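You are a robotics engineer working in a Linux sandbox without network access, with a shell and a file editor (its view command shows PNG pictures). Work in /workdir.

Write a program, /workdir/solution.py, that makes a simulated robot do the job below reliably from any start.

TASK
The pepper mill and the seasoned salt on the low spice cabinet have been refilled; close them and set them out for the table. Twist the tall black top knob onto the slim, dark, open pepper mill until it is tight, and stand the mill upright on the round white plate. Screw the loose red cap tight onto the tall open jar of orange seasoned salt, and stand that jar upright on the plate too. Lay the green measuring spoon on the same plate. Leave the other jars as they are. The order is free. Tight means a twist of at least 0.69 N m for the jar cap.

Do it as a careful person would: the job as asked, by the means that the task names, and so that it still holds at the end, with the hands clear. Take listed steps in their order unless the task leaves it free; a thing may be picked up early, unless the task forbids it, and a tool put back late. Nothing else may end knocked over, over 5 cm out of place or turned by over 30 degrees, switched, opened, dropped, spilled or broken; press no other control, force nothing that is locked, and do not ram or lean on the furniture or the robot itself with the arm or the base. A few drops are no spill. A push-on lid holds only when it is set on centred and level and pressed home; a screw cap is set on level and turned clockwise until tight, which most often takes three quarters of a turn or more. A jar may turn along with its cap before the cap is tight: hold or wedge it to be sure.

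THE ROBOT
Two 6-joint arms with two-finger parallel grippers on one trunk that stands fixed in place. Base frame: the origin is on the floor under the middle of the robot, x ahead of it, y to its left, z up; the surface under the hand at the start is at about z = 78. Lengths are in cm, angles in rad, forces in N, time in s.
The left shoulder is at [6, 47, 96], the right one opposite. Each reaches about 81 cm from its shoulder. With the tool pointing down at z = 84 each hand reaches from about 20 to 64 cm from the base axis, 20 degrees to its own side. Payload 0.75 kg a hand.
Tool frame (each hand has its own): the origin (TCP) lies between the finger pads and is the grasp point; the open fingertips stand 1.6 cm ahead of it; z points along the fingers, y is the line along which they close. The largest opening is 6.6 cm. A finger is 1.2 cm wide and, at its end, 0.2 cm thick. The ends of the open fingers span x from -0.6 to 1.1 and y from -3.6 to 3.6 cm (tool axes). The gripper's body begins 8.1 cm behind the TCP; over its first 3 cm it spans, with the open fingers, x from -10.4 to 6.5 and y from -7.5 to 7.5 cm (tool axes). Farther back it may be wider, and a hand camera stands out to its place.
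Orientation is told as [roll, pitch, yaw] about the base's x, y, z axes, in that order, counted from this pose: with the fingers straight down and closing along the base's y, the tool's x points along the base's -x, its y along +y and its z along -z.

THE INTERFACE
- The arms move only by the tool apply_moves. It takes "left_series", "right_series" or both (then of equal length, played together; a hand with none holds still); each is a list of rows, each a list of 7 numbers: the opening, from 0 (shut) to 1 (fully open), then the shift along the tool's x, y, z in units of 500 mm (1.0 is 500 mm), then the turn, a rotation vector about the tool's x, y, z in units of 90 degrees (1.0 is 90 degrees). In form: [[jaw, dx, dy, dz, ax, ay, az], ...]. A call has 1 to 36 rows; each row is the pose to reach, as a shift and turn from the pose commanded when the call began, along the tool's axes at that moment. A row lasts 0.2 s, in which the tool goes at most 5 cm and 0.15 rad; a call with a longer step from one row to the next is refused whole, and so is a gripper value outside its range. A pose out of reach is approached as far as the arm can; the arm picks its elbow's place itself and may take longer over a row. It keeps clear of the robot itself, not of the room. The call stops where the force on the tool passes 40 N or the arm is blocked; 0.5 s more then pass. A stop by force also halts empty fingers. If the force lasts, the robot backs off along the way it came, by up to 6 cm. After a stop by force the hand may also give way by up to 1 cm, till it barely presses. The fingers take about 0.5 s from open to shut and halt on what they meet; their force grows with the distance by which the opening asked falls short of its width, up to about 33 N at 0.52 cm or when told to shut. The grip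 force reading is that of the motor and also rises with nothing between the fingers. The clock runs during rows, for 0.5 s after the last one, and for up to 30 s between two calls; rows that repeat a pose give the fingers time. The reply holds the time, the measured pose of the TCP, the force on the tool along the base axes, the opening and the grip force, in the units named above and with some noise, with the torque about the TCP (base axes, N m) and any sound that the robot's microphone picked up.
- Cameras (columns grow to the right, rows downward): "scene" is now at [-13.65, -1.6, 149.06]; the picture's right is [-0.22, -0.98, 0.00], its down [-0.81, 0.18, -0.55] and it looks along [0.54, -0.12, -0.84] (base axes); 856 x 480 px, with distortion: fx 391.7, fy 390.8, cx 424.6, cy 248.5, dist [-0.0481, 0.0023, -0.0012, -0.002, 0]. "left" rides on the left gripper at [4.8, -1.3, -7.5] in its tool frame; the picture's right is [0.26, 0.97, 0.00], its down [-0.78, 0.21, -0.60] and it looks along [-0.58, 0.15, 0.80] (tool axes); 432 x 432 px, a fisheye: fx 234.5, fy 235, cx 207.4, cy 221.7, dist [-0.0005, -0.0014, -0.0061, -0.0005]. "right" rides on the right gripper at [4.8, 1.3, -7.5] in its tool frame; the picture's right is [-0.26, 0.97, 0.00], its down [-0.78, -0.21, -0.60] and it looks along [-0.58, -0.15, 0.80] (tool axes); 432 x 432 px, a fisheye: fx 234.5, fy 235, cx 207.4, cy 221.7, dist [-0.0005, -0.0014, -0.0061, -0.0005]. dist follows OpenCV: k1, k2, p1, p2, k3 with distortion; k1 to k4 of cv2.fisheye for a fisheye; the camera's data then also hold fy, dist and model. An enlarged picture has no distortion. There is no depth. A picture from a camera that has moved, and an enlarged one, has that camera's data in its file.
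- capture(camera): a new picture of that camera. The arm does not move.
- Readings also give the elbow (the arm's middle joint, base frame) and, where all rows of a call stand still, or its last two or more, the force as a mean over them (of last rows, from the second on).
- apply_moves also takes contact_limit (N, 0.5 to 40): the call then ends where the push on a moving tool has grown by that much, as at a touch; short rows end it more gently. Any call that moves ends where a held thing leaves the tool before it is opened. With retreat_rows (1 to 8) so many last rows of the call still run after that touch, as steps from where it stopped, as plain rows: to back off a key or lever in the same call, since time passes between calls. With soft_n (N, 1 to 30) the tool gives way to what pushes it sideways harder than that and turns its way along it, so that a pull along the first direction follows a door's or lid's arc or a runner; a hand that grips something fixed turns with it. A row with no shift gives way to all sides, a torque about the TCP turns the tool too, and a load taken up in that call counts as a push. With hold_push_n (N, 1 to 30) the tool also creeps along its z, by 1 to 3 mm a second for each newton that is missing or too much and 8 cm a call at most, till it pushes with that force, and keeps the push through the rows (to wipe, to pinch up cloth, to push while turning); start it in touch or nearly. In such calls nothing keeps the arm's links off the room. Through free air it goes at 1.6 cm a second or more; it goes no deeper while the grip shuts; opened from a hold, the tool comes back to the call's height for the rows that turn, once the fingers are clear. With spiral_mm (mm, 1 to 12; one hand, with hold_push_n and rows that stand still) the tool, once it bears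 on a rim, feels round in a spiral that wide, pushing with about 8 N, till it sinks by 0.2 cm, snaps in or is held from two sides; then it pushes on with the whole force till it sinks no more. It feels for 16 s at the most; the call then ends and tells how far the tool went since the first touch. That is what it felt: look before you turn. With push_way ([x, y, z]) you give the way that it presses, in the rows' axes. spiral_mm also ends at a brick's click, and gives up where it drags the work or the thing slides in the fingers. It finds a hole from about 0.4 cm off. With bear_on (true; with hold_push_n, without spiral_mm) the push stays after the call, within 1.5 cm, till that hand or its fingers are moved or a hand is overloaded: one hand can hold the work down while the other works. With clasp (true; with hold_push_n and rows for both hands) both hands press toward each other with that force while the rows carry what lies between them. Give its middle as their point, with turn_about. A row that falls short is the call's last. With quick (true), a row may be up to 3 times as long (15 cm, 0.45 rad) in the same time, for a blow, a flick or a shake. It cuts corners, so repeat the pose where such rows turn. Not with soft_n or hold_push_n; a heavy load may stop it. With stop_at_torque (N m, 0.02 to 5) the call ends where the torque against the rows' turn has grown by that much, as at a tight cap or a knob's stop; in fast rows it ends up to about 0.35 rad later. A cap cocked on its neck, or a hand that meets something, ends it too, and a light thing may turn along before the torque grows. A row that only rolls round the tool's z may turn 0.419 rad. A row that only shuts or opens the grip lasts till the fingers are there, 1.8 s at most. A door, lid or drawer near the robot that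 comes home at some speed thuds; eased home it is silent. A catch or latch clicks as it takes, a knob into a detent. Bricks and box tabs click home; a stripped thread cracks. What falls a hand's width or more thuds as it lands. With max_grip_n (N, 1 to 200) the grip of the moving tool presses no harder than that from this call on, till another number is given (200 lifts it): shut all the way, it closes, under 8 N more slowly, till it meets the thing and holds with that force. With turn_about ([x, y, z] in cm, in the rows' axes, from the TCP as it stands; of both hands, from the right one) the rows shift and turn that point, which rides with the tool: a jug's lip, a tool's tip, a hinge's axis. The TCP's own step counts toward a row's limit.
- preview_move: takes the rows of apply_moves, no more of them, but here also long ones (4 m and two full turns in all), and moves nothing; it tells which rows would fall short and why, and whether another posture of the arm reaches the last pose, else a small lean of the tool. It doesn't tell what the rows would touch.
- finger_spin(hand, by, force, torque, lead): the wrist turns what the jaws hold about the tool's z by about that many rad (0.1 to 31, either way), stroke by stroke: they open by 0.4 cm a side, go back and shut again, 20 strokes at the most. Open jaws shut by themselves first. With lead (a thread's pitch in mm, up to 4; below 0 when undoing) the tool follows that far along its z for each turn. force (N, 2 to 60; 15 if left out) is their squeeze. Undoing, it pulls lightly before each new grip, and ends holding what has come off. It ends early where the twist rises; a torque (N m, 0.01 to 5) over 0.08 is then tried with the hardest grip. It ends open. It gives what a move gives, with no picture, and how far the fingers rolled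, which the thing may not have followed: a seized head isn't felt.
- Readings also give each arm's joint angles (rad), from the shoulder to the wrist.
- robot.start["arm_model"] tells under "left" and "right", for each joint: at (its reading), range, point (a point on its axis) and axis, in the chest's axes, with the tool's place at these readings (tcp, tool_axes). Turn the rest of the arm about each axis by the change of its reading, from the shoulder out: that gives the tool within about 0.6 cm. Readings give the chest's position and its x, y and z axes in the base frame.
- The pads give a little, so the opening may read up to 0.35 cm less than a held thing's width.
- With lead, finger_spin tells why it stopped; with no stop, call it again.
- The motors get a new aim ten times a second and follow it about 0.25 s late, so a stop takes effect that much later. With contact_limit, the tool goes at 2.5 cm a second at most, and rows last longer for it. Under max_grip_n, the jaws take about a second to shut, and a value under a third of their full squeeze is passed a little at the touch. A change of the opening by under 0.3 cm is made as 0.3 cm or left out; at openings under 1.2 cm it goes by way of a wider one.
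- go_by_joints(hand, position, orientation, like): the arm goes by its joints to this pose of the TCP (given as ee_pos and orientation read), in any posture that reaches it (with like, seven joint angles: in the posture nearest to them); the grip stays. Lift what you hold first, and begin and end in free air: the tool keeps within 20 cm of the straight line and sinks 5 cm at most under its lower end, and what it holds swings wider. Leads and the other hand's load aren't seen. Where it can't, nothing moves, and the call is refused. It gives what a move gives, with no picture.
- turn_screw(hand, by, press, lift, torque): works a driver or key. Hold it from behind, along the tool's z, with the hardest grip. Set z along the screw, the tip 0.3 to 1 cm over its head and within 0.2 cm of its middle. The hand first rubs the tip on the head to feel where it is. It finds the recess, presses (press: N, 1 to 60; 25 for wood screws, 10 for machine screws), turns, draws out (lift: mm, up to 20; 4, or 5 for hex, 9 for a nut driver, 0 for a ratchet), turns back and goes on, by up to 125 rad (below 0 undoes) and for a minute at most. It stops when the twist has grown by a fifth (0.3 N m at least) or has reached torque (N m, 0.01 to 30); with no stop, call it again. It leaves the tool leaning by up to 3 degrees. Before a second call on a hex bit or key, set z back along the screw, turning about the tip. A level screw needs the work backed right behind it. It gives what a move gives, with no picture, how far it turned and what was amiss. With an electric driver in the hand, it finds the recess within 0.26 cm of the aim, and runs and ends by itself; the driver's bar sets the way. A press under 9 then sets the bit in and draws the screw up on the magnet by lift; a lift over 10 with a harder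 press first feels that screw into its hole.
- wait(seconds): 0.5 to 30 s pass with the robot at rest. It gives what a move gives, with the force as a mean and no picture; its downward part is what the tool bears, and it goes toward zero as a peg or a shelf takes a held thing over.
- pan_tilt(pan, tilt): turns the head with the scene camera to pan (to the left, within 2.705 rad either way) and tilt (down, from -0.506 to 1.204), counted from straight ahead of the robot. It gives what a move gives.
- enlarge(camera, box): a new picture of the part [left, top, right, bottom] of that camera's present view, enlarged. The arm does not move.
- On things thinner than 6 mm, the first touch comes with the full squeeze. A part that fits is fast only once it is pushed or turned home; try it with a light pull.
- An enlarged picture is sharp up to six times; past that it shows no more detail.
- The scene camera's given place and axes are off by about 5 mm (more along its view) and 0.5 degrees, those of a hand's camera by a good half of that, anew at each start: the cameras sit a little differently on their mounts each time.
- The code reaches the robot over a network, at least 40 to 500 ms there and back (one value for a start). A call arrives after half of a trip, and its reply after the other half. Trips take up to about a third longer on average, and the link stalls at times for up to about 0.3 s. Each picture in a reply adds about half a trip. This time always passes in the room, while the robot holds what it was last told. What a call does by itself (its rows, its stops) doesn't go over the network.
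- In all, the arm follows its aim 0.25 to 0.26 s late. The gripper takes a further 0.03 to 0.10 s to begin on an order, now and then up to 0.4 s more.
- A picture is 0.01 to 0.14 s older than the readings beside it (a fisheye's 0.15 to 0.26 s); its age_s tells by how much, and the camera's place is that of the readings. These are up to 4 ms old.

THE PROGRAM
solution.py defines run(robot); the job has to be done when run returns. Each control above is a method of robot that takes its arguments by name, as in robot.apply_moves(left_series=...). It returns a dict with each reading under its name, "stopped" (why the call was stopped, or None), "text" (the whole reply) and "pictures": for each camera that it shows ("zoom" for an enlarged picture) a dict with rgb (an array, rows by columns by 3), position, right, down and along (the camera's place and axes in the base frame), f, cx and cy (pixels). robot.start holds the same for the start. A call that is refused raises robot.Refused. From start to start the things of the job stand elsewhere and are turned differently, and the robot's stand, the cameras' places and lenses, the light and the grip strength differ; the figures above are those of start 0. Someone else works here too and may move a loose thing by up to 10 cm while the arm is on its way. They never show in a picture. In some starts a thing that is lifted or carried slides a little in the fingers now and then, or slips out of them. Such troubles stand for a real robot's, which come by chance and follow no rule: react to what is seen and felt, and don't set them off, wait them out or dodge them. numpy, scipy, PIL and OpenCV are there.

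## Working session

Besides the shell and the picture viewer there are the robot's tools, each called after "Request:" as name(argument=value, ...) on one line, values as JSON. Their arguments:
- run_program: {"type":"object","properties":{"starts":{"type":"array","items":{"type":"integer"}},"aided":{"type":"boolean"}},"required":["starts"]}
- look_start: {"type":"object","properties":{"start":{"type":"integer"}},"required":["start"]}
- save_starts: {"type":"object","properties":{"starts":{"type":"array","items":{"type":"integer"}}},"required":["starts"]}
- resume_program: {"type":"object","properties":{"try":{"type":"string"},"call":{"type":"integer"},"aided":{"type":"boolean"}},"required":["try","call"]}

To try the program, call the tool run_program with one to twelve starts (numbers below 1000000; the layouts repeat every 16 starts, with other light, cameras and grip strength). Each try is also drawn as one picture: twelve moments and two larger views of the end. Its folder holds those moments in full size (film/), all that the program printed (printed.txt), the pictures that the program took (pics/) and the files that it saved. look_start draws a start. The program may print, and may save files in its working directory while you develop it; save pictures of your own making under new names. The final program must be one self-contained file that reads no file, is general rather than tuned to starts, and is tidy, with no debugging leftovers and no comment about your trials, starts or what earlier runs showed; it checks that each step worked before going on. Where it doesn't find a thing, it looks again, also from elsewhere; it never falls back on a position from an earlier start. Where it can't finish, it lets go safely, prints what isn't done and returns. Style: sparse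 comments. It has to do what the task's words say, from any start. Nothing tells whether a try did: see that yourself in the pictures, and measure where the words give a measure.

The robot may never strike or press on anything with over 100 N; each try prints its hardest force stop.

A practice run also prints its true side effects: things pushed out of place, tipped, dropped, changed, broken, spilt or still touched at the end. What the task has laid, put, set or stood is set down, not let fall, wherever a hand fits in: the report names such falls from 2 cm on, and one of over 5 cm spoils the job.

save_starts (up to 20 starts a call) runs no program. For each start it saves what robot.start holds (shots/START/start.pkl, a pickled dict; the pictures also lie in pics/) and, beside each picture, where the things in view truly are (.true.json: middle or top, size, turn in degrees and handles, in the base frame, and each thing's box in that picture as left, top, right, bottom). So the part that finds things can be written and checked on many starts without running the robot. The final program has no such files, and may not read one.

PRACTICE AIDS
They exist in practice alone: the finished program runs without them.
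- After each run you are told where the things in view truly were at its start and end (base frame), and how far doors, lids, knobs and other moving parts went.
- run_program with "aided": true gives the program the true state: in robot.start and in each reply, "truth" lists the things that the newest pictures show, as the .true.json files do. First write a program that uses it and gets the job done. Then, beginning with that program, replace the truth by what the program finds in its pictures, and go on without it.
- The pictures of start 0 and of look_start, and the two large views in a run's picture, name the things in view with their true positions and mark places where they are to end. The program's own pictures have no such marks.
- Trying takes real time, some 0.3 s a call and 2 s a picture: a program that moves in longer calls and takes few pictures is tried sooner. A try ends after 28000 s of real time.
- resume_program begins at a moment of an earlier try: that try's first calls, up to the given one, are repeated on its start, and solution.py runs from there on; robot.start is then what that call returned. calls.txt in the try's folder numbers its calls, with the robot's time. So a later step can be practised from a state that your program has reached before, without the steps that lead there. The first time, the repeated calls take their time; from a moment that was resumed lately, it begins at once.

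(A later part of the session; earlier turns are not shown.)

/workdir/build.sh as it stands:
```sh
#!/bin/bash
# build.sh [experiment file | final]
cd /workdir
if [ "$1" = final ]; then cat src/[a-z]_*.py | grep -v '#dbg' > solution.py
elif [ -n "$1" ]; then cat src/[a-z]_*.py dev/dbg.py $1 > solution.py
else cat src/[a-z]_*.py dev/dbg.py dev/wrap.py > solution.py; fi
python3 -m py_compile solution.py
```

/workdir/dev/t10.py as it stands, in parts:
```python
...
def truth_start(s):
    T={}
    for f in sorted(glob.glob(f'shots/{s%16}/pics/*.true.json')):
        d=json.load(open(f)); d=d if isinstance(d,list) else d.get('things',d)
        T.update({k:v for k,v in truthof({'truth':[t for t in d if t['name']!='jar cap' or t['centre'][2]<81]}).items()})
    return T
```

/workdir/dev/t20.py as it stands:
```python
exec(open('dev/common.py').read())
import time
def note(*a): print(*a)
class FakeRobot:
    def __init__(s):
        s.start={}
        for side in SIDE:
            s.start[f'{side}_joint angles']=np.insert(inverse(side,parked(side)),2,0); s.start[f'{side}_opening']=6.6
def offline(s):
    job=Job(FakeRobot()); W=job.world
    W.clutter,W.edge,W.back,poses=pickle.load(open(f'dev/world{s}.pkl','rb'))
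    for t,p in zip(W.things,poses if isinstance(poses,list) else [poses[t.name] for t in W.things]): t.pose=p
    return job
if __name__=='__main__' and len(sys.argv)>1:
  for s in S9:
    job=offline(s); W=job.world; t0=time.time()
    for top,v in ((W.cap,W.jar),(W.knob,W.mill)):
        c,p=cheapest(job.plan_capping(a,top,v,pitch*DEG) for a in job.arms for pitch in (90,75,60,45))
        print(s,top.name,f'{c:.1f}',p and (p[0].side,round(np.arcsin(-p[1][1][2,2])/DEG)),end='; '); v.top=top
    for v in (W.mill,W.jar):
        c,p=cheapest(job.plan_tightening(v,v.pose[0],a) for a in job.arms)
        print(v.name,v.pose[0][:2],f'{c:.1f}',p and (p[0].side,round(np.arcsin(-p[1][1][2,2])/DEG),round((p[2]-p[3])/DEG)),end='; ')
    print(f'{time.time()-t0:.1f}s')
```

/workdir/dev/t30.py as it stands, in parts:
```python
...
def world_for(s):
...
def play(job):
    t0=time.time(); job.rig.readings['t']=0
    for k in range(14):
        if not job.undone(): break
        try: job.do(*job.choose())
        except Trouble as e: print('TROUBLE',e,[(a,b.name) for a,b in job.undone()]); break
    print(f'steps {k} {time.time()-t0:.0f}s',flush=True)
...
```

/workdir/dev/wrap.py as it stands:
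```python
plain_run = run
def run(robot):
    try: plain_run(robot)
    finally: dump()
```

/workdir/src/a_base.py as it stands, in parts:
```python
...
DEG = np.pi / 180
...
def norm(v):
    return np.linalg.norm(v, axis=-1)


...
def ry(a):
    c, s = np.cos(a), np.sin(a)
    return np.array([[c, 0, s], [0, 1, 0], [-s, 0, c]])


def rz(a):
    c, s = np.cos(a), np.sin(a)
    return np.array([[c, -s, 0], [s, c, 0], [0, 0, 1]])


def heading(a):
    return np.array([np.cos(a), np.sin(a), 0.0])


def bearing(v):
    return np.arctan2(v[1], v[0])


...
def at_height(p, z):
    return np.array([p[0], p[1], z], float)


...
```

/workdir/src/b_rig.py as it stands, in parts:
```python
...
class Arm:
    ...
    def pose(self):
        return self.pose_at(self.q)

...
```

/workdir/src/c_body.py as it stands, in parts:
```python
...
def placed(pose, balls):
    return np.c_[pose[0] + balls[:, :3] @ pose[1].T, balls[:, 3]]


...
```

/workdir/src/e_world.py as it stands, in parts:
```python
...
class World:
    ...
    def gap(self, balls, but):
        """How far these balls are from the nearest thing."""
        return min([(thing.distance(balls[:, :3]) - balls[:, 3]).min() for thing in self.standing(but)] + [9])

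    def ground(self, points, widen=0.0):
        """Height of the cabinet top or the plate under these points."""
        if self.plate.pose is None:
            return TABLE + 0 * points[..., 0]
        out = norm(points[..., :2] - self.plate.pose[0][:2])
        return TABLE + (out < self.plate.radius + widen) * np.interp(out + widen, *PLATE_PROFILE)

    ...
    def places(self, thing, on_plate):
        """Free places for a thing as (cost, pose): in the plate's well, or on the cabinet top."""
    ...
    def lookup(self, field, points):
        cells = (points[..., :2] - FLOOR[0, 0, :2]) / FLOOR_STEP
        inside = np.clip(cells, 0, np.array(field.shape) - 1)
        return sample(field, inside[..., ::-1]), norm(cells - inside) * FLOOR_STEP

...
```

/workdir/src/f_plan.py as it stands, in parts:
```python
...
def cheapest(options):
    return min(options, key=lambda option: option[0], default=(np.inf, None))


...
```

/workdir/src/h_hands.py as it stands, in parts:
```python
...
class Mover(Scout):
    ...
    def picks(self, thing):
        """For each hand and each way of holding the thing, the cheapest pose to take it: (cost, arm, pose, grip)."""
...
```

View /workdir/runs/025_start3/film.png

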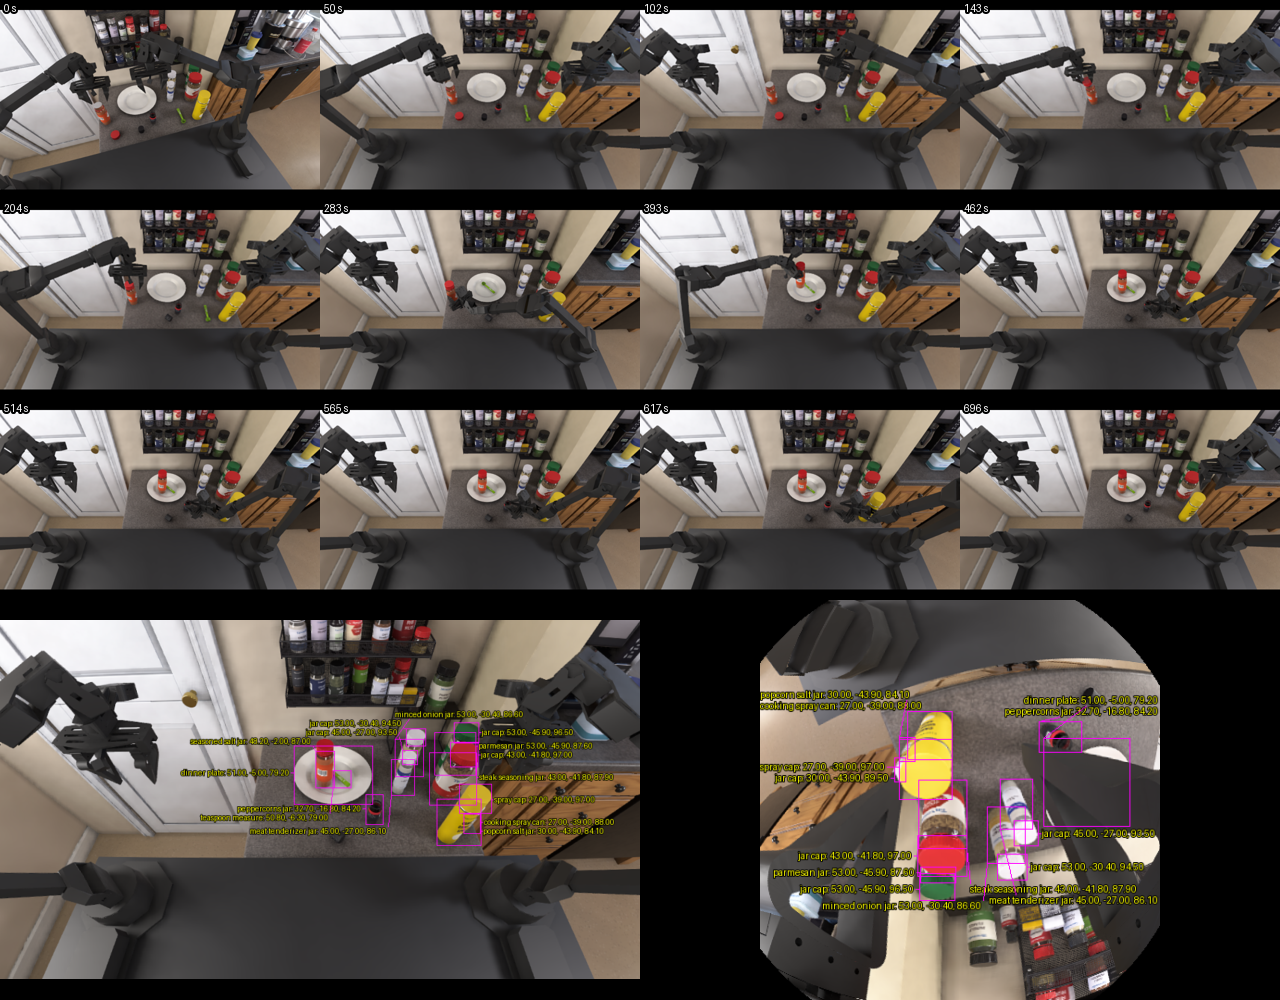

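```bash
cd /workdir && grep -v 'match\|search\|grip' runs/025_start3/notes.txt | tail -32 | cut -c1-200; echo; grep -v 'match\|search\|grip' runs/025_start10/notes.txt | tail -12 | cut -c1-200; echo;  grep -v 'match\|search\|grip' runs/025_start11/notes.txt | tail -22 | cut -c1-200; cat dev/t30.py; cat dev/t70.py
```

```text
  -> salt jar [48.2, -2.0, 87.0] yaw 19 tilt 0
make way ('pepper mill', 'right', array([ 32., -17.,  78.])) 42.2 from 42.0
STEP 422.3 move pepper mill
grasp pepper mill right pitch 30 miss [0.14 0.11 0.06] width 3.46 pepper mill [31.1, -11.2, 84.2] yaw 136 tilt 1
put pepper mill [ 32. -17.  78.] miss [ 0.08  0.   -0.47] pepper mill [32.8, -16.8, 84.2] yaw 121 tilt 1
  -> pepper mill [32.8, -16.7, 84.2] yaw 121 tilt 0
make way ('pepper mill', 'right', array([ 32., -17.,  78.])) 42.2 from 42.0
STEP 475.9 move pepper mill
grasp pepper mill right pitch 30 miss [ 0.14 -0.01  0.02] width 3.48 pepper mill [32.8, -16.8, 84.2] yaw 120 tilt 0
put pepper mill [ 32. -17.  78.] miss [ 0.08  0.01 -0.41] pepper mill [32.8, -16.8, 84.2] yaw 120 tilt 1
  -> pepper mill [32.8, -16.7, 84.2] yaw 120 tilt 0
make way ('pepper mill', 'right', array([ 32., -17.,  78.])) 42.2 from 42.0
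STEP 527.7 move pepper mill
grasp pepper mill right pitch 30 miss [0.   0.06 0.1 ] width 3.48 pepper mill [32.7, -16.7, 84.2] yaw 120 tilt 0
put pepper mill [ 32. -17.  78.] miss [-0.01  0.15 -0.38] pepper mill [32.7, -16.7, 84.2] yaw 120 tilt 1
  -> pepper mill [32.8, -16.6, 84.2] yaw 120 tilt 0
make way ('pepper mill', 'right', array([ 32., -17.,  78.])) 42.2 from 42.0
STEP 578.1 move pepper mill
grasp pepper mill right pitch 30 miss [0.16 0.13 0.06] width 3.48 pepper mill [32.8, -16.6, 84.2] yaw 120 tilt 0
put pepper mill [ 32. -17.  78.] miss [ 0.02 -0.06 -0.15] pepper mill [32.7, -16.8, 84.2] yaw 120 tilt 0
  -> pepper mill [32.7, -16.8, 84.2] yaw 120 tilt 0
make way ('pepper mill', 'right', array([ 32., -17.,  78.])) 42.2 from 42.0
STEP 625.7 move pepper mill
grasp pepper mill right pitch 30 miss [ 0.06  0.08 -0.01] width 3.48 pepper mill [32.6, -16.8, 84.2] yaw 120 tilt 0
put pepper mill [ 32. -17.  78.] miss [-0.    0.03 -0.44] pepper mill [32.7, -16.8, 84.2] yaw 120 tilt 0
  -> pepper mill [32.7, -16.8, 84.2] yaw 120 tilt 0
make way None inf from 42.0
TROUBLE 675.6 no way to go on
make way None inf from 42.0
TROUBLE 683.7 no way to go on
make way None inf from 42.0
TROUBLE 695.9 no way to go on

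stroke 4.84 33.0 idle 0.02 red cap [38.7, 18.1, 94.3] yaw 30 tilt 1 | salt jar [38.7, 18.2, 86.4] yaw -93 tilt 1
  -> True 264 [0.06 0.06 0.02 0.06 0.14 0.24 0.39 0.5  0.67 0.78 0.95 1.09] red cap [38.7, 18.2, 94.0] yaw 131 tilt 0 | salt jar [38.7, 18.2, 86.4] yaw -93 tilt 0
STEP 559.7 stand salt jar
grasp salt jar left pitch 60 miss [ 0.03 -0.12 -0.05] width 5.44 salt jar [38.8, 18.1, 86.4] yaw -93 tilt 0
put salt jar [48.73  2.51 78.57] miss [-0.01 -0.08 -0.08] salt jar [48.2, 2.8, 87.0] yaw -92 tilt 0
  -> salt jar [48.2, 2.8, 87.0] yaw -92 tilt 0
make way None inf from 14.0
TROUBLE 602.4 no way to go on
make way None inf from 14.0
TROUBLE 610.5 no way to go on
make way None inf from 14.0
TROUBLE 619.0 no way to go on

TROUBLE 418.8 the salt jar slipped out of the right hand
make way ('pepper mill', 'right', array([32., 10., 78.])) 31.7 from 42.0
STEP 432.5 move pepper mill
grasp pepper mill right pitch 60 miss [ 0.18  0.03 -0.02] width 3.53 pepper mill [23.5, -3.6, 84.2] yaw 98 tilt 0
put pepper mill [32. 10. 78.] miss [0.06 0.05 0.05] pepper mill [31.6, 10.5, 84.2] yaw 110 tilt 1
  -> pepper mill [31.7, 10.6, 84.2] yaw 110 tilt 0
STEP 499.5 tighten pepper mill
grasp pepper mill right pitch 10 miss [-0.03 -0.01  0.03] width 3.55 pepper mill [31.6, 10.7, 84.2] yaw 110 tilt 0
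  top [-0.37 -0.11  9.52] 0.61 36
stroke 3.14 30.8 idle 0.02 knob [31.6, 10.7, 89.2] yaw 42 tilt 1 | pepper mill [31.7, 10.7, 84.2] yaw 110 tilt 1
  -> True 287 [0.11 0.25 0.23 0.25 0.32 0.29 0.35 0.59 0.5  0.51 0.28 0.42] knob [31.5, 10.4, 88.9] yaw 118 tilt 0 | pepper mill [31.5, 10.4, 84.2] yaw 96 tilt 0
make way ('pepper mill', 'right', array([32., -5., 78.])) 28.2 from 28.0
STEP 600.5 stand pepper mill
grasp pepper mill right pitch 45 miss [ 0.07  0.09 -0.04] width 3.55 pepper mill [31.5, 10.5, 84.2] yaw 96 tilt 0
put pepper mill [54.14  3.42 78.57] miss [0.18 0.07 0.16] pepper mill [54.1, 4.3, 84.8] yaw 51 tilt 1
  -> pepper mill [54.2, 4.4, 84.8] yaw 51 tilt 0
make way None inf from 14.0
TROUBLE 671.5 no way to go on
make way None inf from 14.0
TROUBLE 680.2 no way to go on
make way None inf from 14.0
TROUBLE 689.5 no way to go on
exec(open('dev/t20.py').read().split("if __name__")[0]); exec(open('dev/t10.py').read().split("exec(open('dev/common.py').read())")[1])
LT=lambda l: l.get("thing") or l["top"]
def world_for(s):
    T=truth_start(s); pl=np.array(T['plate']['centre'][:2])
    base=min(S9,key=lambda b: (b!=s)+norm(np.array(truth_start(b)['cap']['centre'][:2])-T['cap']['centre'][:2]))
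    job=offline(base); W=job.world
    if base!=s:
        off=W.plate.pose[0]-[*truth_start(base)['plate']['centre'][:2],TABLE]
        for t,n in zip(W.things,('plate','salt','mill','cap','knob','spoon')):
            t.pose=(np.array([*T[n]['centre'][:2],TABLE])+off,rz(T[n]['yaw']*DEG*(n=='spoon')))
    return job
def setq(arm,q,o=None):
    arm.rig.readings[f'{arm.side}_joint angles']=np.insert(q,2,0)
    if o is not None: arm.rig.readings[f'{arm.side}_opening']=o
def fly(job,arm,pose,tag):
    t0=time.time(); r=job.planner(arm).route(pose)
    if r is None:
        P=job.planner(arm); ends=[arm.q,arm.joints(pose)]; path=arm.between(*ends,2.0)
        print('\n  NO ROUTE',tag,*ends,P.slack(ends),'lean',np.round(max(P.lean(q) for q in path)/DEG),'slack',P.slack(path).min(),arm.pose[0],pose[0])
    elif time.time()-t0>4: print(f'  (slow route {tag} {time.time()-t0:.0f}s {len(r)})',end=' ')
    setq(arm,arm.joints(pose))
def vgrasp(job,arm,thing,pose):
    setq(arm,arm.q,opening_for(thing)); fly(job,arm,backed(pose,AWAY),'to '+thing.name); setq(arm,arm.joints(pose),2*thing.radius)
    arm.load,thing.hand,thing.grip=thing,arm,compose(invert(pose),thing.pose)
    if thing is job.world.spoon: thing.grip=compose(invert(pose),swung(thing.pose,pose))
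def vrelease(job,arm,tool):
    thing=arm.load; thing.pose=compose(tool,thing.grip); arm.load=thing.hand=None
    setq(arm,arm.joints(backed(tool,AWAY)),opening_for(thing)); fly(job,arm,parked(arm.side),'park')
def vmove(self,thing,arm,pick,place):
    print(f'[{thing.name} {arm.side} p{np.arcsin(-pick[1][2,2])/DEG:.0f} -> {np.round(place[0][:2]-(self.world.plate.pose[0][:2] if place[0][2]>78.2 else 0))}{"P" if place[0][2]>78.2 else ""}]',end=' ')
    vgrasp(self,arm,thing,pick); setq(arm,arm.joints(lifted(pick,LT(locals())))); tool=compose(place,invert(thing.grip))
    fly(self,arm,lifted(tool,thing),'carry'); vrelease(self,arm,tool)
def vput(self,vessel,arm,pick,aside,way):
    top=vessel.top
    print(f'[close {vessel.name} {arm.side}]',end=' ')
    vgrasp(self,arm,top,pick); setq(arm,arm.joints(lifted(pick,LT(locals())))); fly(self,arm,aside,'carry top'); vessel.closed=True
    vrelease(self,arm,(vessel.pose[0]+(vessel.seat+top.waist+0.7)*UP,aside[1]))
def vtight(self,vessel,tw,hold,first,sweep):
    print(f'[tighten {vessel.name} {tw.side} {sweep/DEG:.0f}]',end=' ')
    vgrasp(self,tw.partner,vessel,hold); setq(tw,tw.q,opening_for(vessel.top))
    fly(self,tw,backed(over_top(vessel.pose[0]+(vessel.seat+vessel.top.waist)*UP,first),AWAY),'twister'); fly(self,tw,parked(tw.side),'twister park')
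    vessel.tight=True; vrelease(self,tw.partner,hold)
Job.move=vmove; Job.put_on=vput; Job.tighten=vtight
def note(*a): pass
def play(job):
    t0=time.time(); job.rig.readings['t']=0
    for k in range(14):
        if not job.undone(): break
        try: job.do(*job.choose())
        except Trouble as e: print('TROUBLE',e,[(a,b.name) for a,b in job.undone()]); break
    print(f'steps {k} {time.time()-t0:.0f}s',flush=True)
if sys.argv[0].endswith('t30.py'):
  for s in map(int,sys.argv[1:]):
    print(s,end=': '); play(world_for(s))
import sys,io; args=sys.argv[1:]
exec(open('dev/t30.py').read().split("if sys.argv[0].endswith")[0])
def random_world(seed):
    rng=np.random.default_rng(seed); s=seed%16; job=world_for(s); W=job.world
    for a in job.arms: a.errors=np.r_[rng.normal(size=6)*1.5*DEG,np.zeros(12)]
    moved=[]
    for th in ([W.spoon] if seed>=1000 else [])+([W.things[rng.integers(6)]] if seed>=2000 else []):
        old=th.pose
        for _ in range(200):
            th.pose=(old[0]+rng.uniform(2,10)*heading(rng.uniform(0,7)),rz(rng.uniform(0,7)) if th is W.spoon else old[1])
            if th is W.plate:
                if W.lookup(W.edge,th.pose[0][None])[0]>9 and W.lookup(W.clutter,th.pose[0][None])[0]>14 and all(norm(placed(t.pose,t.balls)[:,:2]-th.pose[0][:2]).min()>14.5+t.radius for t in W.standing()): break
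                continue
            b=placed(th.pose,th.balls)
            if W.gap(b,[th])>1.0 and (W.ground(b,th.radius+1)==TABLE).all() and (np.minimum(W.lookup(W.edge,b)[0],W.lookup(W.clutter,b)[0])-b[:,3]).min()>1.5: break
        else: th.pose=old
        moved.append(f'{th.name} {np.round(th.pose[0][:2])} {bearing(th.pose[1][:,0])/DEG:.0f}')
    return job,moved
if sys.argv[0].endswith('t70.py'):
  seeds=range(int(args[0]),int(args[1]),int(args[2])) if len(args)==3 and int(args[2])<5 else map(int,args)
  for seed in seeds:
    job,moved=random_world(seed); print(seed,moved,end=': '); play(job)
```

```bash
cd /workdir && ls runs | cut -d_ -f1 | uniq -c | tr '\n' ' '; echo; for f in runs/*/printed.txt; do d=$(dirname $f); if ! grep -q 'forced drop' $f; then if grep -q 'slipped\|moved' $f; then echo "$d: $(grep 'slipped\|moved' $f | tr '\n' ';' | cut -c1-200)"; fi; fi; done; grep -H 'SLID' runs/*/notes.txt | cut -c1-140; grep -H 'left the tool' runs/*/notes.txt | grep -v '^runs/025' | cut -c1-110
```

```text
      1 002       2 003       1 004       1 005       1 006       1 007       1 008      12 009       2 010       2 011       2 012       1 013       2 014       2 015       3 016       6 017       2 018       2 019      12 020      12 021      12 022      12 023      12 024      10 025 
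runs/011_start13:   refit red cap [27.43 17.33 78.  ] moved [ 0.14 -0.15 -0.  ] 0.86 30;  refit salt jar [37.23 20.79 78.  ] moved [ 0.1   0.03 -0.  ] 0.76 24;  refit salt jar [36.89 21.25 78.  ] moved [-0.34  0.46 -0.
runs/011_start4:   refit red cap [28.51 11.46 78.  ] moved [-0.   -0.21 -0.  ] 0.86 30;  refit salt jar [40.77 13.22 78.  ] moved [ 0.09 -0.1  -0.  ] 0.52 24;  refit salt jar [40.74 13.36 78.  ] moved [-0.02  0.14 -0.
runs/012_start12:   refit red cap [27.81 12.33 78.  ] moved [ 0.11 -0.1   0.  ] 0.86 30;  refit salt jar [35.86 14.59 78.  ] moved [ 0.08 -0.03  0.  ] 0.74 22;  refit plate [50.92 -4.29 78.  ] moved [-0. -0. -0.] 0.92 
runs/012_start3:   refit red cap [27.53 11.7  78.  ] moved [ 0.05 -0.12 -0.  ] 0.78 22;  refit salt jar [39.04 16.29 78.  ] moved [ 0.05 -0.03 -0.  ] 0.72 24;  refit plate [50.33 -5.33 78.  ] moved [-0.  0. -0.] 0.92 
runs/014_start12:   refit knob [46.53 -7.08 78.87] moved [-0.24  0.07 -0.03] 0.88 36;  refit knob [44.85 -7.93 79.53] moved [-0.67  0.07 -0.09] 0.88 36;  refit knob [45.23 -8.39 79.19] moved [ 0.38 -0.46 -0.34] 0.83 36
runs/014_start3:   refit knob [47.71 -6.87 78.54] moved [-0.16  0.19 -0.05] 0.88 36;  refit knob [44.31 -8.73 79.53] moved [-0.62  0.25 -0.09] 0.88 36;  refit knob [44.89 -8.86 79.29] moved [ 0.58 -0.13 -0.24] 0.46 36
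runs/017_start12: apply_moves was refused: row 16 steps farther than a row can; nothing moved;apply_moves was refused: row 16 steps farther than a row can; nothing moved;
runs/017_start15: the pepper mill has moved;
runs/017_start3: the spoon slipped out of the right hand;the plate has moved;
runs/017_start9: the pepper mill has moved;
runs/020_start1: the salt jar has moved;
runs/020_start8: the spoon slipped out of the right hand;
runs/021_start31: the pepper mill has moved;
runs/023_start500001: the knob has moved;
runs/023_start500002: the spoon slipped out of the right hand;the spoon slipped out of the right hand;
runs/024_start700008: the spoon slipped out of the right hand;
runs/023_start500000/notes.txt:  SLID salt jar 4.0 
runs/023_start500002/notes.txt:  SLID salt jar 0.8 
runs/023_start500031/notes.txt:  SLID salt jar 0.8 
runs/024_start500002/notes.txt:  SLID salt jar 1.3 
runs/024_start700009/notes.txt:  SLID pepper mill 0.9 
runs/015_start12/notes.txt:  !! 414.2 apply_moves stopped in row 4 (left hand): the held thing left the tool; 
runs/015_start12/notes.txt:  !! 623.8 apply_moves stopped in row 3 (right hand): the held thing left the tool;
runs/017_start3/notes.txt:  !! 212.8 apply_moves stopped in row 9 (right hand): the held thing left the tool; 
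runs/017_start3/notes.txt:TROUBLE 212.8 the right arm was stopped: stopped in row 9 (right hand): the held thi
runs/020_start8/notes.txt:  !! 319.9 apply_moves stopped in row 6 (right hand): the held thing left the tool; 
runs/023_start500002/notes.txt:  !! 145.1 apply_moves stopped in row 8 (right hand): the held thing left the t
runs/023_start500002/notes.txt:  !! 177.6 apply_moves stopped in row 7 (right hand): the held thing left the t
runs/024_start700008/notes.txt:  !! 138.1 apply_moves stopped in row 7 (right hand): the held thing left the t
```

```bash
cd /workdir && ./build.sh && cat > dev/t71.py <<'EOF'
import sys,io; args=sys.argv[1:]
exec(open('dev/t30.py').read().split("if sys.argv[0].endswith")[0])
def toppled_world(seed):
    rng=np.random.default_rng(seed); job=world_for(seed%16); W=job.world
    W.spoon.pose=cheapest(W.places(W.spoon,True))[1]
    for v in W.vessels: v.closed=True
    v=W.vessels[rng.integers(2)]; o=W.jar if v is W.mill else W.mill; v.tight=True
    if v is W.jar: o.tight=True; o.pose=cheapest(W.places(o,True))[1]
    home,goal=v.pose[0],cheapest(W.places(v,True))[1][0]
    for _ in range(500):
        a=rng.uniform(0,7); foot=home+(goal-home)*rng.uniform(0,1)+rng.normal(size=3)*[2,2,0]+heading(a)*rng.uniform(0,3)
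        s=np.linspace(0,v.height,20); g=W.ground(foot+np.outer(s,heading(a)),v.radius*0.3)
        best=min(((np.max(g-k*(s-v.height*0.45)),k) for k in np.linspace(-0.3,0.3,61)))
        k=best[1]; z0=best[0]-k*v.height*0.45+v.radius
        v.pose=(at_height(foot,z0),rz(a)@ry(np.pi/2-np.arctan(k)))
        b=placed(v.pose,v.balls)
        if W.gap(b,[v,W.spoon])>0.5 and (np.minimum(W.lookup(W.edge,b)[0],W.lookup(W.clutter,b)[0])-b[:,3]).min()>1.0: break
    return job,v
if sys.argv[0].endswith('t71.py'):
  seeds=range(int(args[0]),int(args[1]),int(args[2])) if len(args)==3 and int(args[2])<9 else map(int,args)
  for seed in seeds:
    job,v=toppled_world(seed); mid=v.pose[0]+v.pose[1][:,2]*v.height/2
    print(seed,v.name,np.round(mid,1),'out',round(norm((mid-job.world.plate.pose[0])[:2])),'axis',round(bearing(v.pose[1][:,2])/DEG),'picks',len(job.picks(v)),end=': '); play(job)
EOF
nproc; for k in 0 1 2 3; do (timeout 550 python3 dev/t71.py $k 48 4 > /tmp/t71_$k.txt 2>&1 &) ; done; sleep 200; cat /tmp/t71_*.txt | cut -c1-220
```

```text
2
0 pepper mill [ 45.4 -10.7  82.4] out 13 axis -67 picks 0: [tighten salt jar left 300] [salt jar right p15 -> [-3.  3.]P] TROUBLE no way to go on [('stand', 'pepper mill')]
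steps 2 1s
4 pepper mill [ 46.9 -15.2  82.2] out 11 axis -155 picks 0: [tighten salt jar left 300] [salt jar right p15 -> [-3.  3.]P] TROUBLE no way to go on [('stand', 'pepper mill')]
steps 2 1s
8 pepper mill [45.7 -6.7 81.7] out 9 axis 36 picks 0: [tighten salt jar left 300] [salt jar right p15 -> [-3.  3.]P] TROUBLE no way to go on [('stand', 'pepper mill')]
steps 2 1s
12 pepper mill [42.7 -3.9 81.6] out 8 axis 20 picks 0: [tighten salt jar left 300] [salt jar left p15 -> [32. 10.]] [salt jar left p15 -> [32. 10.]] [salt jar left p15 -> [32. 10.]] [salt jar left p15 -> [32. 10.]] [salt
steps 6 51s
16 pepper mill [39.  -4.5 82.4] out 13 axis -17 picks 1: [tighten salt jar left 300] [salt jar right p45 -> [-3.  3.]P] TROUBLE no way to go on [('stand', 'pepper mill')]
steps 2 1s
20 pepper mill [52.9 -4.7 80.9] out 2 axis 36 picks 0: [tighten salt jar left 300] [salt jar right p15 -> [-3.  3.]P] TROUBLE no way to go on [('stand', 'pepper mill')]
steps 2 1s
24 salt jar [31.3  9.  82.2] out 22 axis 163 picks 1: [salt jar left p66 -> [-3.  3.]P] steps 1 0s
28 pepper mill [56.1 -8.8 81.4] out 7 axis -5 picks 0: [tighten salt jar left 300] [salt jar right p15 -> [-3.  3.]P] TROUBLE no way to go on [('stand', 'pepper mill')]
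steps 2 1s
32 pepper mill [36.3 -8.9 81.5] out 17 axis -130 picks 0: [tighten salt jar left 300] [salt jar right p45 -> [-3.  3.]P] TROUBLE no way to go on [('stand', 'pepper mill')]
steps 2 1s
36 salt jar [37.1  5.8 82.7] out 17 axis 160 picks 1: [salt jar left p63 -> [ 32. -23.]] [salt jar right p60 -> [-3.  3.]P] steps 2 1s
40 pepper mill [ 56.2 -12.9  82.4] out 14 axis -82 picks 0: [tighten salt jar left 300] [salt jar right p15 -> [-3.  3.]P] TROUBLE no way to go on [('stand', 'pepper mill')]
steps 2 1s
44 pepper mill [39.8 -1.3 82.3] out 11 axis 104 picks 0: [tighten salt jar left 300] [salt jar right p45 -> [-3.  3.]P] [pepper mill left p48 -> [ 32. -20.]] [pepper mill right p60 -> [ 1. -5.]P] steps 4 3s
1 salt jar [38.8  9.7 80.8] out 18 axis 21 picks 2: [salt jar left p75 -> [-3.  3.]P] steps 1 1s
5 pepper mill [53.9 -7.6 81.8] out 8 axis -36 picks 0: [salt jar left p15 -> [ 32. -23.]] [tighten salt jar right 300] [salt jar left p15 -> [-3.  3.]P] TROUBLE no way to go on [('stand', 'pepper mill')]
steps 3 2s
9 salt jar [37.2 12.9 80.8] out 22 axis 115 picks 2: [salt jar left p75 -> [-3.  3.]P] steps 1 0s
13 pepper mill [58.6 -2.3 81.6] out 8 axis -17 picks 0: [tighten salt jar left 300] [salt jar left p60 -> [-3.  3.]P] TROUBLE no way to go on [('stand', 'pepper mill')]
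steps 2 1s
17 pepper mill [45.3 -4.4 81.1] out 5 axis 65 picks 0: [tighten salt jar left 300] [salt jar left p15 -> [32.  7.]] [salt jar left p15 -> [32.  7.]] [salt jar left p15 -> [32.  7.]] [salt jar left p15 -> [32.  7.]] [salt
steps 6 52s
21 salt jar [49.6 -0.4 82.7] out 7 axis -117 picks 2: [salt jar right p50 -> [ 32. -23.]] [salt jar left p15 -> [-3.  3.]P] steps 2 1s
25 pepper mill [ 42.6 -11.1  82. ] out 10 axis 0 picks 0: [tighten salt jar left 300] [salt jar left p15 -> [-3.  3.]P] TROUBLE no way to go on [('stand', 'pepper mill')]
steps 2 1s
29 pepper mill [37.7 -4.7 82.4] out 14 axis -157 picks 3: [pepper mill right p45 -> [ 4. -4.]P] [tighten salt jar left 300] [salt jar left p60 -> [-3.  3.]P] steps 3 1s
33 pepper mill [ 46.5 -17.6  82.4] out 14 axis -132 picks 0: [tighten salt jar left 300] [salt jar right p15 -> [-3.  3.]P] TROUBLE no way to go on [('stand', 'pepper mill')]
steps 2 1s
37 salt jar [45.1 10.5 83. ] out 15 axis -95 picks 2: [salt jar left p90 -> [-3.  3.]P] steps 1 0s
41 pepper mill [ 34.5 -18.5  79.9] out 21 axis -118 picks 1: [tighten salt jar left 300] [salt jar right p15 -> [-3.  3.]P] [pepper mill right p75 -> [ 32. -14.]] [pepper mill right p60 -> [ 1. -5.]P] steps 4 3s
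45 pepper mill [44.4 -7.3 82. ] out 10 axis -148 picks 3: [pepper mill right p55 -> [ 4. -4.]P] [tighten salt jar left 300] [salt jar left p60 -> [-3.  3.]P] steps 3 1s
2 pepper mill [42.1 11.4 82.1] out 11 axis 120 picks 1: [pepper mill left p84 -> [ 4. -3.]P] [tighten salt jar left 300] [salt jar left p15 -> [-3.  3.]P] steps 3 1s
6 salt jar [37.4 18.1 82.8] out 15 axis 49 picks 4: [salt jar left p43 -> [-3.  3.]P] steps 1 0s
10 pepper mill [51.6  4.1 81.2] out 4 axis 83 picks 0: [tighten salt jar left 300] [salt jar left p15 -> [32.  1.]] [salt jar left p15 -> [32.  1.]] [salt jar left p15 -> [32.  1.]] [salt jar left p15 -> [32.  1.]] [salt
steps 6 54s
14 salt jar [29.9 13.4 80.8] out 25 axis 145 picks 2: [salt jar left p75 -> [-3.  3.]P] steps 1 0s
18 pepper mill [36.4 -2.  79.9] out 17 axis -72 picks 0: [tighten salt jar left 300] [salt jar left p15 -> [-3.  3.]P] TROUBLE no way to go on [('stand', 'pepper mill')]
steps 2 1s
22 pepper mill [35.8 -8.4 79.9] out 26 axis -24 picks 2: [tighten salt jar left 300] [salt jar left p15 -> [-3.  3.]P] [pepper mill right p60 -> [ 32. -23.]] [pepper mill left p15 -> [32. -5.]] [pepper mill right p15 -> 
26 pepper mill [31.7  5.  79.9] out 20 axis 94 picks 1: [pepper mill left p75 -> [ 4. -4.]P] [tighten salt jar left 300] [salt jar left p60 -> [-3.  3.]P] steps 3 1s
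30 salt jar [33.4 17.8 80.8] out 25 axis 157 picks 2: [salt jar left p75 -> [-3.  3.]P] steps 1 0s
34 salt jar [46.  12.4 82.7] out 9 axis -10 picks 0: TROUBLE no way to go on [('stand', 'salt jar')]
steps 0 0s
38 salt jar [34.8  2.9 80.8] out 19 axis -91 picks 3: [salt jar right p45 -> [ 32. -23.]] [salt jar left p15 -> [-3.  3.]P] steps 2 1s
42 salt jar [38.1  2.4 83.4] out 13 axis 176 picks 6: [salt jar left p84 -> [-3.  3.]P] steps 1 0s
46 pepper mill [45.  -1.6 81.4] out 6 axis 31 picks 0: [tighten salt jar left 300] [salt jar left p15 -> [32. 16.]] [salt jar left p15 -> [32. 16.]] [salt jar left p15 -> [32. 16.]] [salt jar left p15 -> [32. 16.]] [salt
steps 6 24s
3 pepper mill [47.4 -3.  81.1] out 4 axis 95 picks 2: [tighten salt jar left 300] [pepper mill left p51 -> [ 32. -17.]] [pepper mill right p30 -> [ 3. -4.]P] [salt jar right p15 -> [-3.  3.]P] steps 4 5s
7 pepper mill [55.8 -3.9 81.6] out 7 axis 0 picks 0: [tighten salt jar left 300] [salt jar left p15 -> [-3.  3.]P] TROUBLE no way to go on [('stand', 'pepper mill')]
steps 2 1s
11 salt jar [33.5  1.8 82.5] out 18 axis -160 picks 2: [salt jar left p64 -> [-3.  3.]P] steps 1 0s
15 pepper mill [51.1  0.7 81.3] out 5 axis -33 picks 0: [tighten salt jar left 300] [salt jar left p15 -> [32.  7.]] [salt jar right p15 -> [32. -2.]] [salt jar right p15 -> [32. -2.]] [salt jar right p15 -> [32. -2.]] [
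steps 6 54s
19 pepper mill [43.8 -7.8 81.5] out 7 axis 11 picks 0: [tighten salt jar left 300] [salt jar left p15 -> [32.  1.]] [salt jar left p15 -> [32.  4.]] [salt jar left p15 -> [32.  4.]] [salt jar left p15 -> [32.  4.]] [salt
steps 6 25s
23 salt jar [28.  -3.6 80.8] out 26 axis -103 picks 2: [salt jar right p75 -> [-3.  3.]P] steps 1 0s
27 salt jar [28.7 17.4 80.8] out 29 axis 126 picks 0: TROUBLE no way to go on [('stand', 'salt jar')]
steps 0 0s
31 pepper mill [56.6  5.1 81.1] out 4 axis 27 picks 0: [tighten salt jar left 300] [salt jar left p15 -> [32.  7.]] [salt jar right p15 -> [32. -2.]] [salt jar right p15 -> [32. -2.]] [salt jar right p15 -> [32. -2.]] [s
steps 6 25s
35 salt jar [38.7  1.  83.4] out 13 axis -176 picks 6: [salt jar left p50 -> [-3.  3.]P] steps 1 0s
39 pepper mill [ 29.2 -16.3  79.9] out 31 axis -144 picks 1: [tighten salt jar left 300] [salt jar left p15 -> [-3.  3.]P] [pepper mill right p75 -> [32. -5.]] [pepper mill right p15 -> [ 4. -4.]P] steps 4 1s
43 pepper mill [30.4 -5.3 79.9] out 21 axis 18 picks 1: [pepper mill right p75 -> [ 4. -4.]P] [tighten salt jar left 300] [salt jar right p15 -> [-3.  3.]P] steps 3 1s
47 salt jar [42.7 -3.7 83.4] out 14 axis -58 picks 1: [salt jar right p88 -> [ 32. -23.]] [salt jar left p15 -> [-3.  3.]P] steps 2 1s
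```

```bash
cd /workdir && cat > dev/t72.py <<'EOF'
exec(open('dev/t30.py').read().split("if sys.argv[0].endswith")[0])
import glob,re
for d in sorted(glob.glob('runs/02[0-5]_*')):
    s=int(re.findall(r'start(\d+)',d)[0])
    try: L=pickle.load(open(d+'/log.pkl','rb'))
    except Exception as e: continue
    T=truth_start(s%16)
    first=next(l for l in L if all(p is not None for p in l['poses'].values()))
    names=dict(zip(('plate','salt jar','pepper mill','red cap','knob','spoon'),('plate','salt','mill','cap','knob','spoon')))
    off=np.array([first['poses'][k][0][:2]-T[n]['centre'][:2] for k,n in names.items()])
    rel=norm(off-np.median(off,0))
    if rel.max()>1.2: print(d,np.round(rel,1),np.round(np.median(off,0),1))
print('done')
EOF
python3 dev/t72.py
```

```text
runs/021_start31 [ 0.3  0.  14.4  0.2  0.   0.4] [0.3 0.6]
runs/022_start41 [0.1 2.1 0.1 0.  0.  0. ] [-0.   0.1]
done
```

```bash
cd /workdir && grep -v 'grip' runs/021_start31/notes.txt | head -30 | cut -c1-170; echo; grep -v 'grip' runs/022_start41/notes.txt | head -16 | cut -c1-170; grep -h 'search' runs/024_*/notes.txt | cut -c1-150 | head -40
```

```text
calibration [2.72 3.38 3.24 2.96 2.85 2.5  2.39 3.64 3.82 3.69 7.25 5.68 3.33 4.16]
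  search plate [56.3   0.94 78.  ] [ 0. -0.  1.] 0.76 0.86 54
  search salt jar [32.07  8.81 78.  ] [-0.  0.  1.] 0.66 0.75 52
  search pepper mill [28.74 15.88 78.  ] [0. 0. 1.] 0.21 0.22 36
  search red cap [33.13 17.6  78.  ] [0. 0. 1.] 0.75 0.80 30
  search knob [32.33  2.62 78.  ] [-0. -0.  1.] 0.65 0.80 36
  search spoon [ 32.44 -20.24  78.  ] [-0.  0.  1.] 0.60 0.83 48
  search pepper mill [ 44.39 -35.06  78.  ] [0. 0. 1.] 0.12 0.20 36
  search pepper mill [39.29 22.63 79.47] [-0.78 -0.63  0.  ] 0.44 0.34 24
STEP 148.6 lay spoon
  refit spoon [ 32.42 -19.73  78.  ] moved [-0.02  0.51  0.  ] 0.38 48
  refit spoon [ 32.4  -20.22  78.  ] moved [-0.03  0.02  0.  ] 0.50 96
grasp spoon right pitch 42 miss [0.04 0.13 0.24] width 1.0 
put spoon [54.68 -1.71 79.21] miss [ 0.17  0.15 -0.34] 
  -> 
  refit pepper mill [39.23 22.54 79.47] moved [-0.06 -0.09 -0.01] 0.25 7
  search pepper mill [28.75 15.88 78.  ] [0. 0. 1.] 0.21 0.22 36
make way ('red cap', 'left', array([29., -5., 78.])) 52.7 from 84.0
STEP 212.4 move red cap
grasp red cap left pitch 60 miss [-0.06 -0.04  0.02] width 4.9 
  refit pepper mill [39.29 22.63 79.47] moved [0. 0. 0.] 0.00 6
  search pepper mill [38.85  8.33 78.  ] [0. 0. 1.] 0.31 0.53 14
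put red cap [29. -5. 78.] miss [ 0.05 -0.12  0.2 ] 
  -> 
  refit pepper mill [39.29 22.63 79.47] moved [0. 0. 0.] 0.00 36
  search pepper mill [24.89 -4.52 78.  ] [ 0. -0.  1.] 0.21 0.22 36
  refit pepper mill [39.29 22.63 79.47] moved [0. 0. 0.] 0.00 72
  search pepper mill [ 44.44 -35.13  78.  ] [0. 0. 1.] 0.11 0.20 36
  search pepper mill [ 34.24 -11.03  79.54] [-0.66  0.76  0.  ] 0.42 0.47 29
STEP 285.9 close salt jar

calibration [4.68 4.94 4.74 3.13 3.9  4.06 3.87 3.21 2.75 1.95 2.8  2.95 2.68 2.95]
  search plate [51.01 -4.9  78.  ] [-0. -0.  1.] 0.76 0.85 55 True
  search salt jar [31.23  4.72 78.  ] [ 0. -0.  1.] 0.45 0.33 52 True
  search pepper mill [ 33.52 -11.87  78.  ] [0. 0. 1.] 0.61 0.71 36 True
  search red cap [27.96 12.14 78.  ] [-0.  0.  1.] 0.75 0.80 30 True
  search knob [26.95 -2.87 78.  ] [-0. -0.  1.] 0.67 0.78 36 True
  search spoon [ 25.79 -12.55  78.  ] [-0.  0.  1.] 0.70 0.85 48 True
STEP 127.6 lay spoon
grasp spoon right pitch 62 miss [0.03 0.02 0.16] width 1.06 spoon [25.7, -12.7, 78.4] yaw -70 tilt 6
  refit salt jar [30.66  4.66 78.  ] moved [-0.57 -0.06  0.  ] 0.25 52
  search salt jar [29.15  4.42 78.  ] [ 0. -0.  1.] 0.38 0.51 52 True
TROUBLE 166.2 the salt jar has moved
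put spoon [49.92 -7.8  79.21] miss [ 0.05 -0.04 -0.14] spoon [50.0, -7.9, 79.4] yaw 54 tilt 0
  -> spoon [50.0, -7.8, 79.4] yaw 54 tilt 0
STEP 191.5 close pepper mill
grasp knob right pitch 90 miss [0.04 0.05 0.02] width 3.17 knob [27.0, -2.9, 79.8] yaw -90 tilt 0
  search plate [50.56 -4.44 78.  ] [-0. -0.  1.] 1.61 True tracked 0.0
  search salt jar [28.5   4.98 78.  ] [0. 0. 1.] 1.49 True tracked 0.0
  search pepper mill [32.27 -7.29 78.  ] [ 0. -0.  1.] 1.2 True tracked 0.0
  search red cap [27.37 12.35 78.  ] [-0.  0.  1.] 1.52 True tracked 0.0
  search knob [26.52 -2.67 78.  ] [-0.  0.  1.] 1.47 True tracked 0.0
  search spoon [ 25.79 -22.85  78.  ] [-0.  0.  1.] 1.54 True tracked 0.0
  search salt jar [28.5   4.96 78.  ] [-0.  0.  1.] 1.03 True tracked 1.02
  search plate [51.45  5.23 78.  ] [ 0. -0.  1.] 1.69 True tracked 0.0
  search salt jar [29.86 14.44 78.  ] [ 0. -0.  1.] 1.63 True tracked 0.0
  search pepper mill [28.71  1.34 78.  ] [-0. -0.  1.] 1.36 True tracked 0.0
  search red cap [28.4  22.12 78.  ] [-0.  0.  1.] 1.51 True tracked 0.0
  search knob [27.48  7.1  78.  ] [ 0. -0.  1.] 1.35 True tracked 0.0
  search spoon [ 35.21 -16.91  78.  ] [-0.  0.  1.] 1.5 True tracked 0.0
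  search plate [50.75 11.83 78.  ] [-0.  0.  1.] 1.45 True tracked 0.0
  search salt jar [28.17  8.86 78.  ] [-0.  0.  1.] 1.18 True tracked 0.0
  search pepper mill [28.76 -7.55 78.  ] [ 0. -0.  1.] 1.35 True tracked 0.0
  search red cap [27.81 16.91 78.  ] [-0.  0.  1.] 1.51 True tracked 0.0
  search knob [26.89  1.9  78.  ] [-0. -0.  1.] 1.44 True tracked 0.0
  search spoon [ 38.32 -19.53  78.  ] [-0.  0.  1.] 1.25 True tracked 0.0
  search salt jar [28.16  8.82 78.  ] [-0.  0.  1.] 0.94 True tracked 0.94
  search plate [51.15 -5.8  78.  ] [-0. -0.  1.] 1.75 True tracked 0.0
  search salt jar [40.66 13.29 78.  ] [-0.  0.  1.] 1.56 True tracked 0.0
  search pepper mill [ 25.96 -10.49  78.  ] [0. 0. 1.] 1.32 True tracked 0.0
  search red cap [28.49 11.62 78.  ] [-0.  0.  1.] 1.55 True tracked 0.0
  search knob [27.19 -3.33 78.  ] [-0. -0.  1.] 1.52 True tracked 0.0
  search spoon [ 24.48 -25.22  78.  ] [-0.  0.  1.] 1.51 True tracked 0.0
  search pepper mill [ 25.9  -10.54  78.  ] [-0.  0.  1.] 0.86 True tracked 0.86
  search plate [50.67 11.9  78.  ] [-0.  0.  1.] 1.41 True tracked 0.0
  search salt jar [28.12  8.92 78.  ] [-0.  0.  1.] 1.15 True tracked 0.0
  search pepper mill [28.7  -7.49 78.  ] [ 0. -0.  1.] 1.35 True tracked 0.0
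  search red cap [27.76 16.98 78.  ] [-0.  0.  1.] 1.56 True tracked 0.0
  search knob [26.84  1.98 78.  ] [-0. -0.  1.] 1.34 True tracked 0.0
  search spoon [ 38.18 -19.41  78.  ] [-0. -0.  1.] 1.32 True tracked 0.0
  search salt jar [28.12  8.88 78.  ] [-0. -0.  1.] 0.9 True tracked 0.89
  search plate [50.73 -0.01 78.  ] [ 0. -0.  1.] 1.59 True tracked 0.0
  search salt jar [33.82 10.03 78.  ] [0. 0. 1.] 1.51 True tracked 0.0
  search pepper mill [33.34 -8.54 78.  ] [-0. -0.  1.] 1.16 True tracked 0.0
  search red cap [27.82 17.03 78.  ] [-0.  0.  1.] 1.61 True tracked 0.0
  search knob [26.77  2.04 78.  ] [ 0. -0.  1.] 1.56 True tracked 0.0
  search spoon [ 27.66 -22.75  78.  ] [-0.  0.  1.] 1.52 True tracked 0.0
```

```bash
cd /workdir && ./build.sh final && awk 'length > 120 {print FILENAME": "FNR": "length}' src/*.py | wc -l; for f in src/*.py; do grep -v '#dbg' $f | awk -v f=$f 'length > 120 {print f": "length": "$0}'; done; cat dev/ed.py
```

```text
26
src/a_base.py: 121:         fit = least_squares(lambda x: (view.posed(view.p + x[:3], rot(x[3:]) @ view.R).project(points) - pixels).ravel(),
src/b_rig.py: 122:         return self.play([self.commanded + [0, 0, 0, 0, 0, SIDE[self.side] * by * (i + 1) / count] for i in range(count)])
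src/d_see.py: 124:             way = np.where((counts & away)[..., None], out, sign * axis) + 0.3 * (self.rims != "band") * (out + sign * axis)
src/e_world.py: 129: FLOOR = np.stack(np.meshgrid(np.arange(16, 82, FLOOR_STEP), np.arange(-56, 38, FLOOR_STEP), [TABLE], indexing="ij"), -1)[:, :, 0]
src/e_world.py: 122:         """(cost, spot, yaw): the spoon lies in the middle, along an arm's way in; the jar stands left, the mill right."""
src/e_world.py: 122:                 free = np.minimum(self.lookup(self.edge, balls)[0], self.lookup(self.clutter, balls)[0] - 1) - balls[:, 3]
src/e_world.py: 128:                 np.minimum(self.back - 2 - x, np.hypot(np.maximum(self.back - 12 - x, 0), np.maximum(TABLE + 20 - z, 0))) - 1.0]
src/f_plan.py: 127:         return (2 * mishaps + max(2 - slack, 0) ** 2 + 8 * max(1.1 - path[:, 2].min(), 0) + 0.7 * np.abs(path[:, 3]).max() ** 2
src/f_plan.py: 121:             ends = np.stack([norm(places - forward(arm.side, q)[0]) + 8 * np.abs(path - q).max(1) for q in nodes[:2]], 1)
src/f_plan.py: 129:             return (self.slack(path) >= np.minimum(want, (end_slack - 0.2 + 0.25 * want * np.maximum(ends - 2, 0)).min(1))).all()
src/f_plan.py: 124:                 p = p + rng.normal(size=3) * [1, 1, 0] * rng.uniform(0, 10) + rng.uniform(0, rise if self.load else 24) * UP
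src/f_plan.py: 121:                 if len(nodes) < count and q is not None and abs(q[4]) > 2 * STRAIGHT_WRIST and self.slack([q])[0] > want:
src/g_look.py: 121:         rig.make_chart([rig.zoom([40, -5, TABLE], 2.2), rig.zoom([33, 10, TABLE], 3.8), rig.zoom([33, -16, TABLE], 3.8)])
src/g_look.py: 130:             stances = [(thing.likely, [(np.eye(3), 0)])] + [(thing.likely + 0.27, lying)] * (toppled and thing is not world.plate)
src/h_hands.py: 129:     return [[(0, pose, pose) for pose in (pinch(thing.carry * UP, yaw, pitch * DEG) for yaw in YAWS)] for pitch in thing.pitches]
src/h_hands.py: 127:                 turns = outward(arm, place[0], np.pi if tool[1][2, 2] < -0.9 else 1.1) - bearing(tool[1][:, 2] - tool[1][:, 0])
src/i_screw.py: 123:             pick_cost, pick = self.best_pinch(arm, top, [compose(top.pose, over_top(top.waist * UP, yaw)) for yaw in YAWS])
src/i_screw.py: 123:         """With a hand above it, see that the top sits on the vessel; gives the point on its axis where the pads belong."""
src/z_job.py: 135:             steps += [("tighten", vessel)] * (not vessel.tight) + [("stand", vessel)] * (not (vessel.tight and world.on_plate(vessel)))
src/z_job.py: 124:         movable = [(self.outlook(thing), thing) for thing in world.standing() if thing in left or not world.on_plate(thing)]
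src/z_job.py: 123:             places = world.places(thing, True) * ready + [(cost + EASY, pose) for cost, pose in world.places(thing, False)]
def sub(path, old, new, count=1):
    path='/workdir/src/'+path
    s=open(path).read(); assert s.count(old)==count, (path, old, s.count(old)); open(path,'w').write(s.replace(old,new))
def between(path, start, end, new):
    path='/workdir/src/'+path
    s=open(path).read(); a=s.index(start); b=s.index(end,a+1) if end else len(s); open(path,'w').write(s[:a]+new+s[b:])
```

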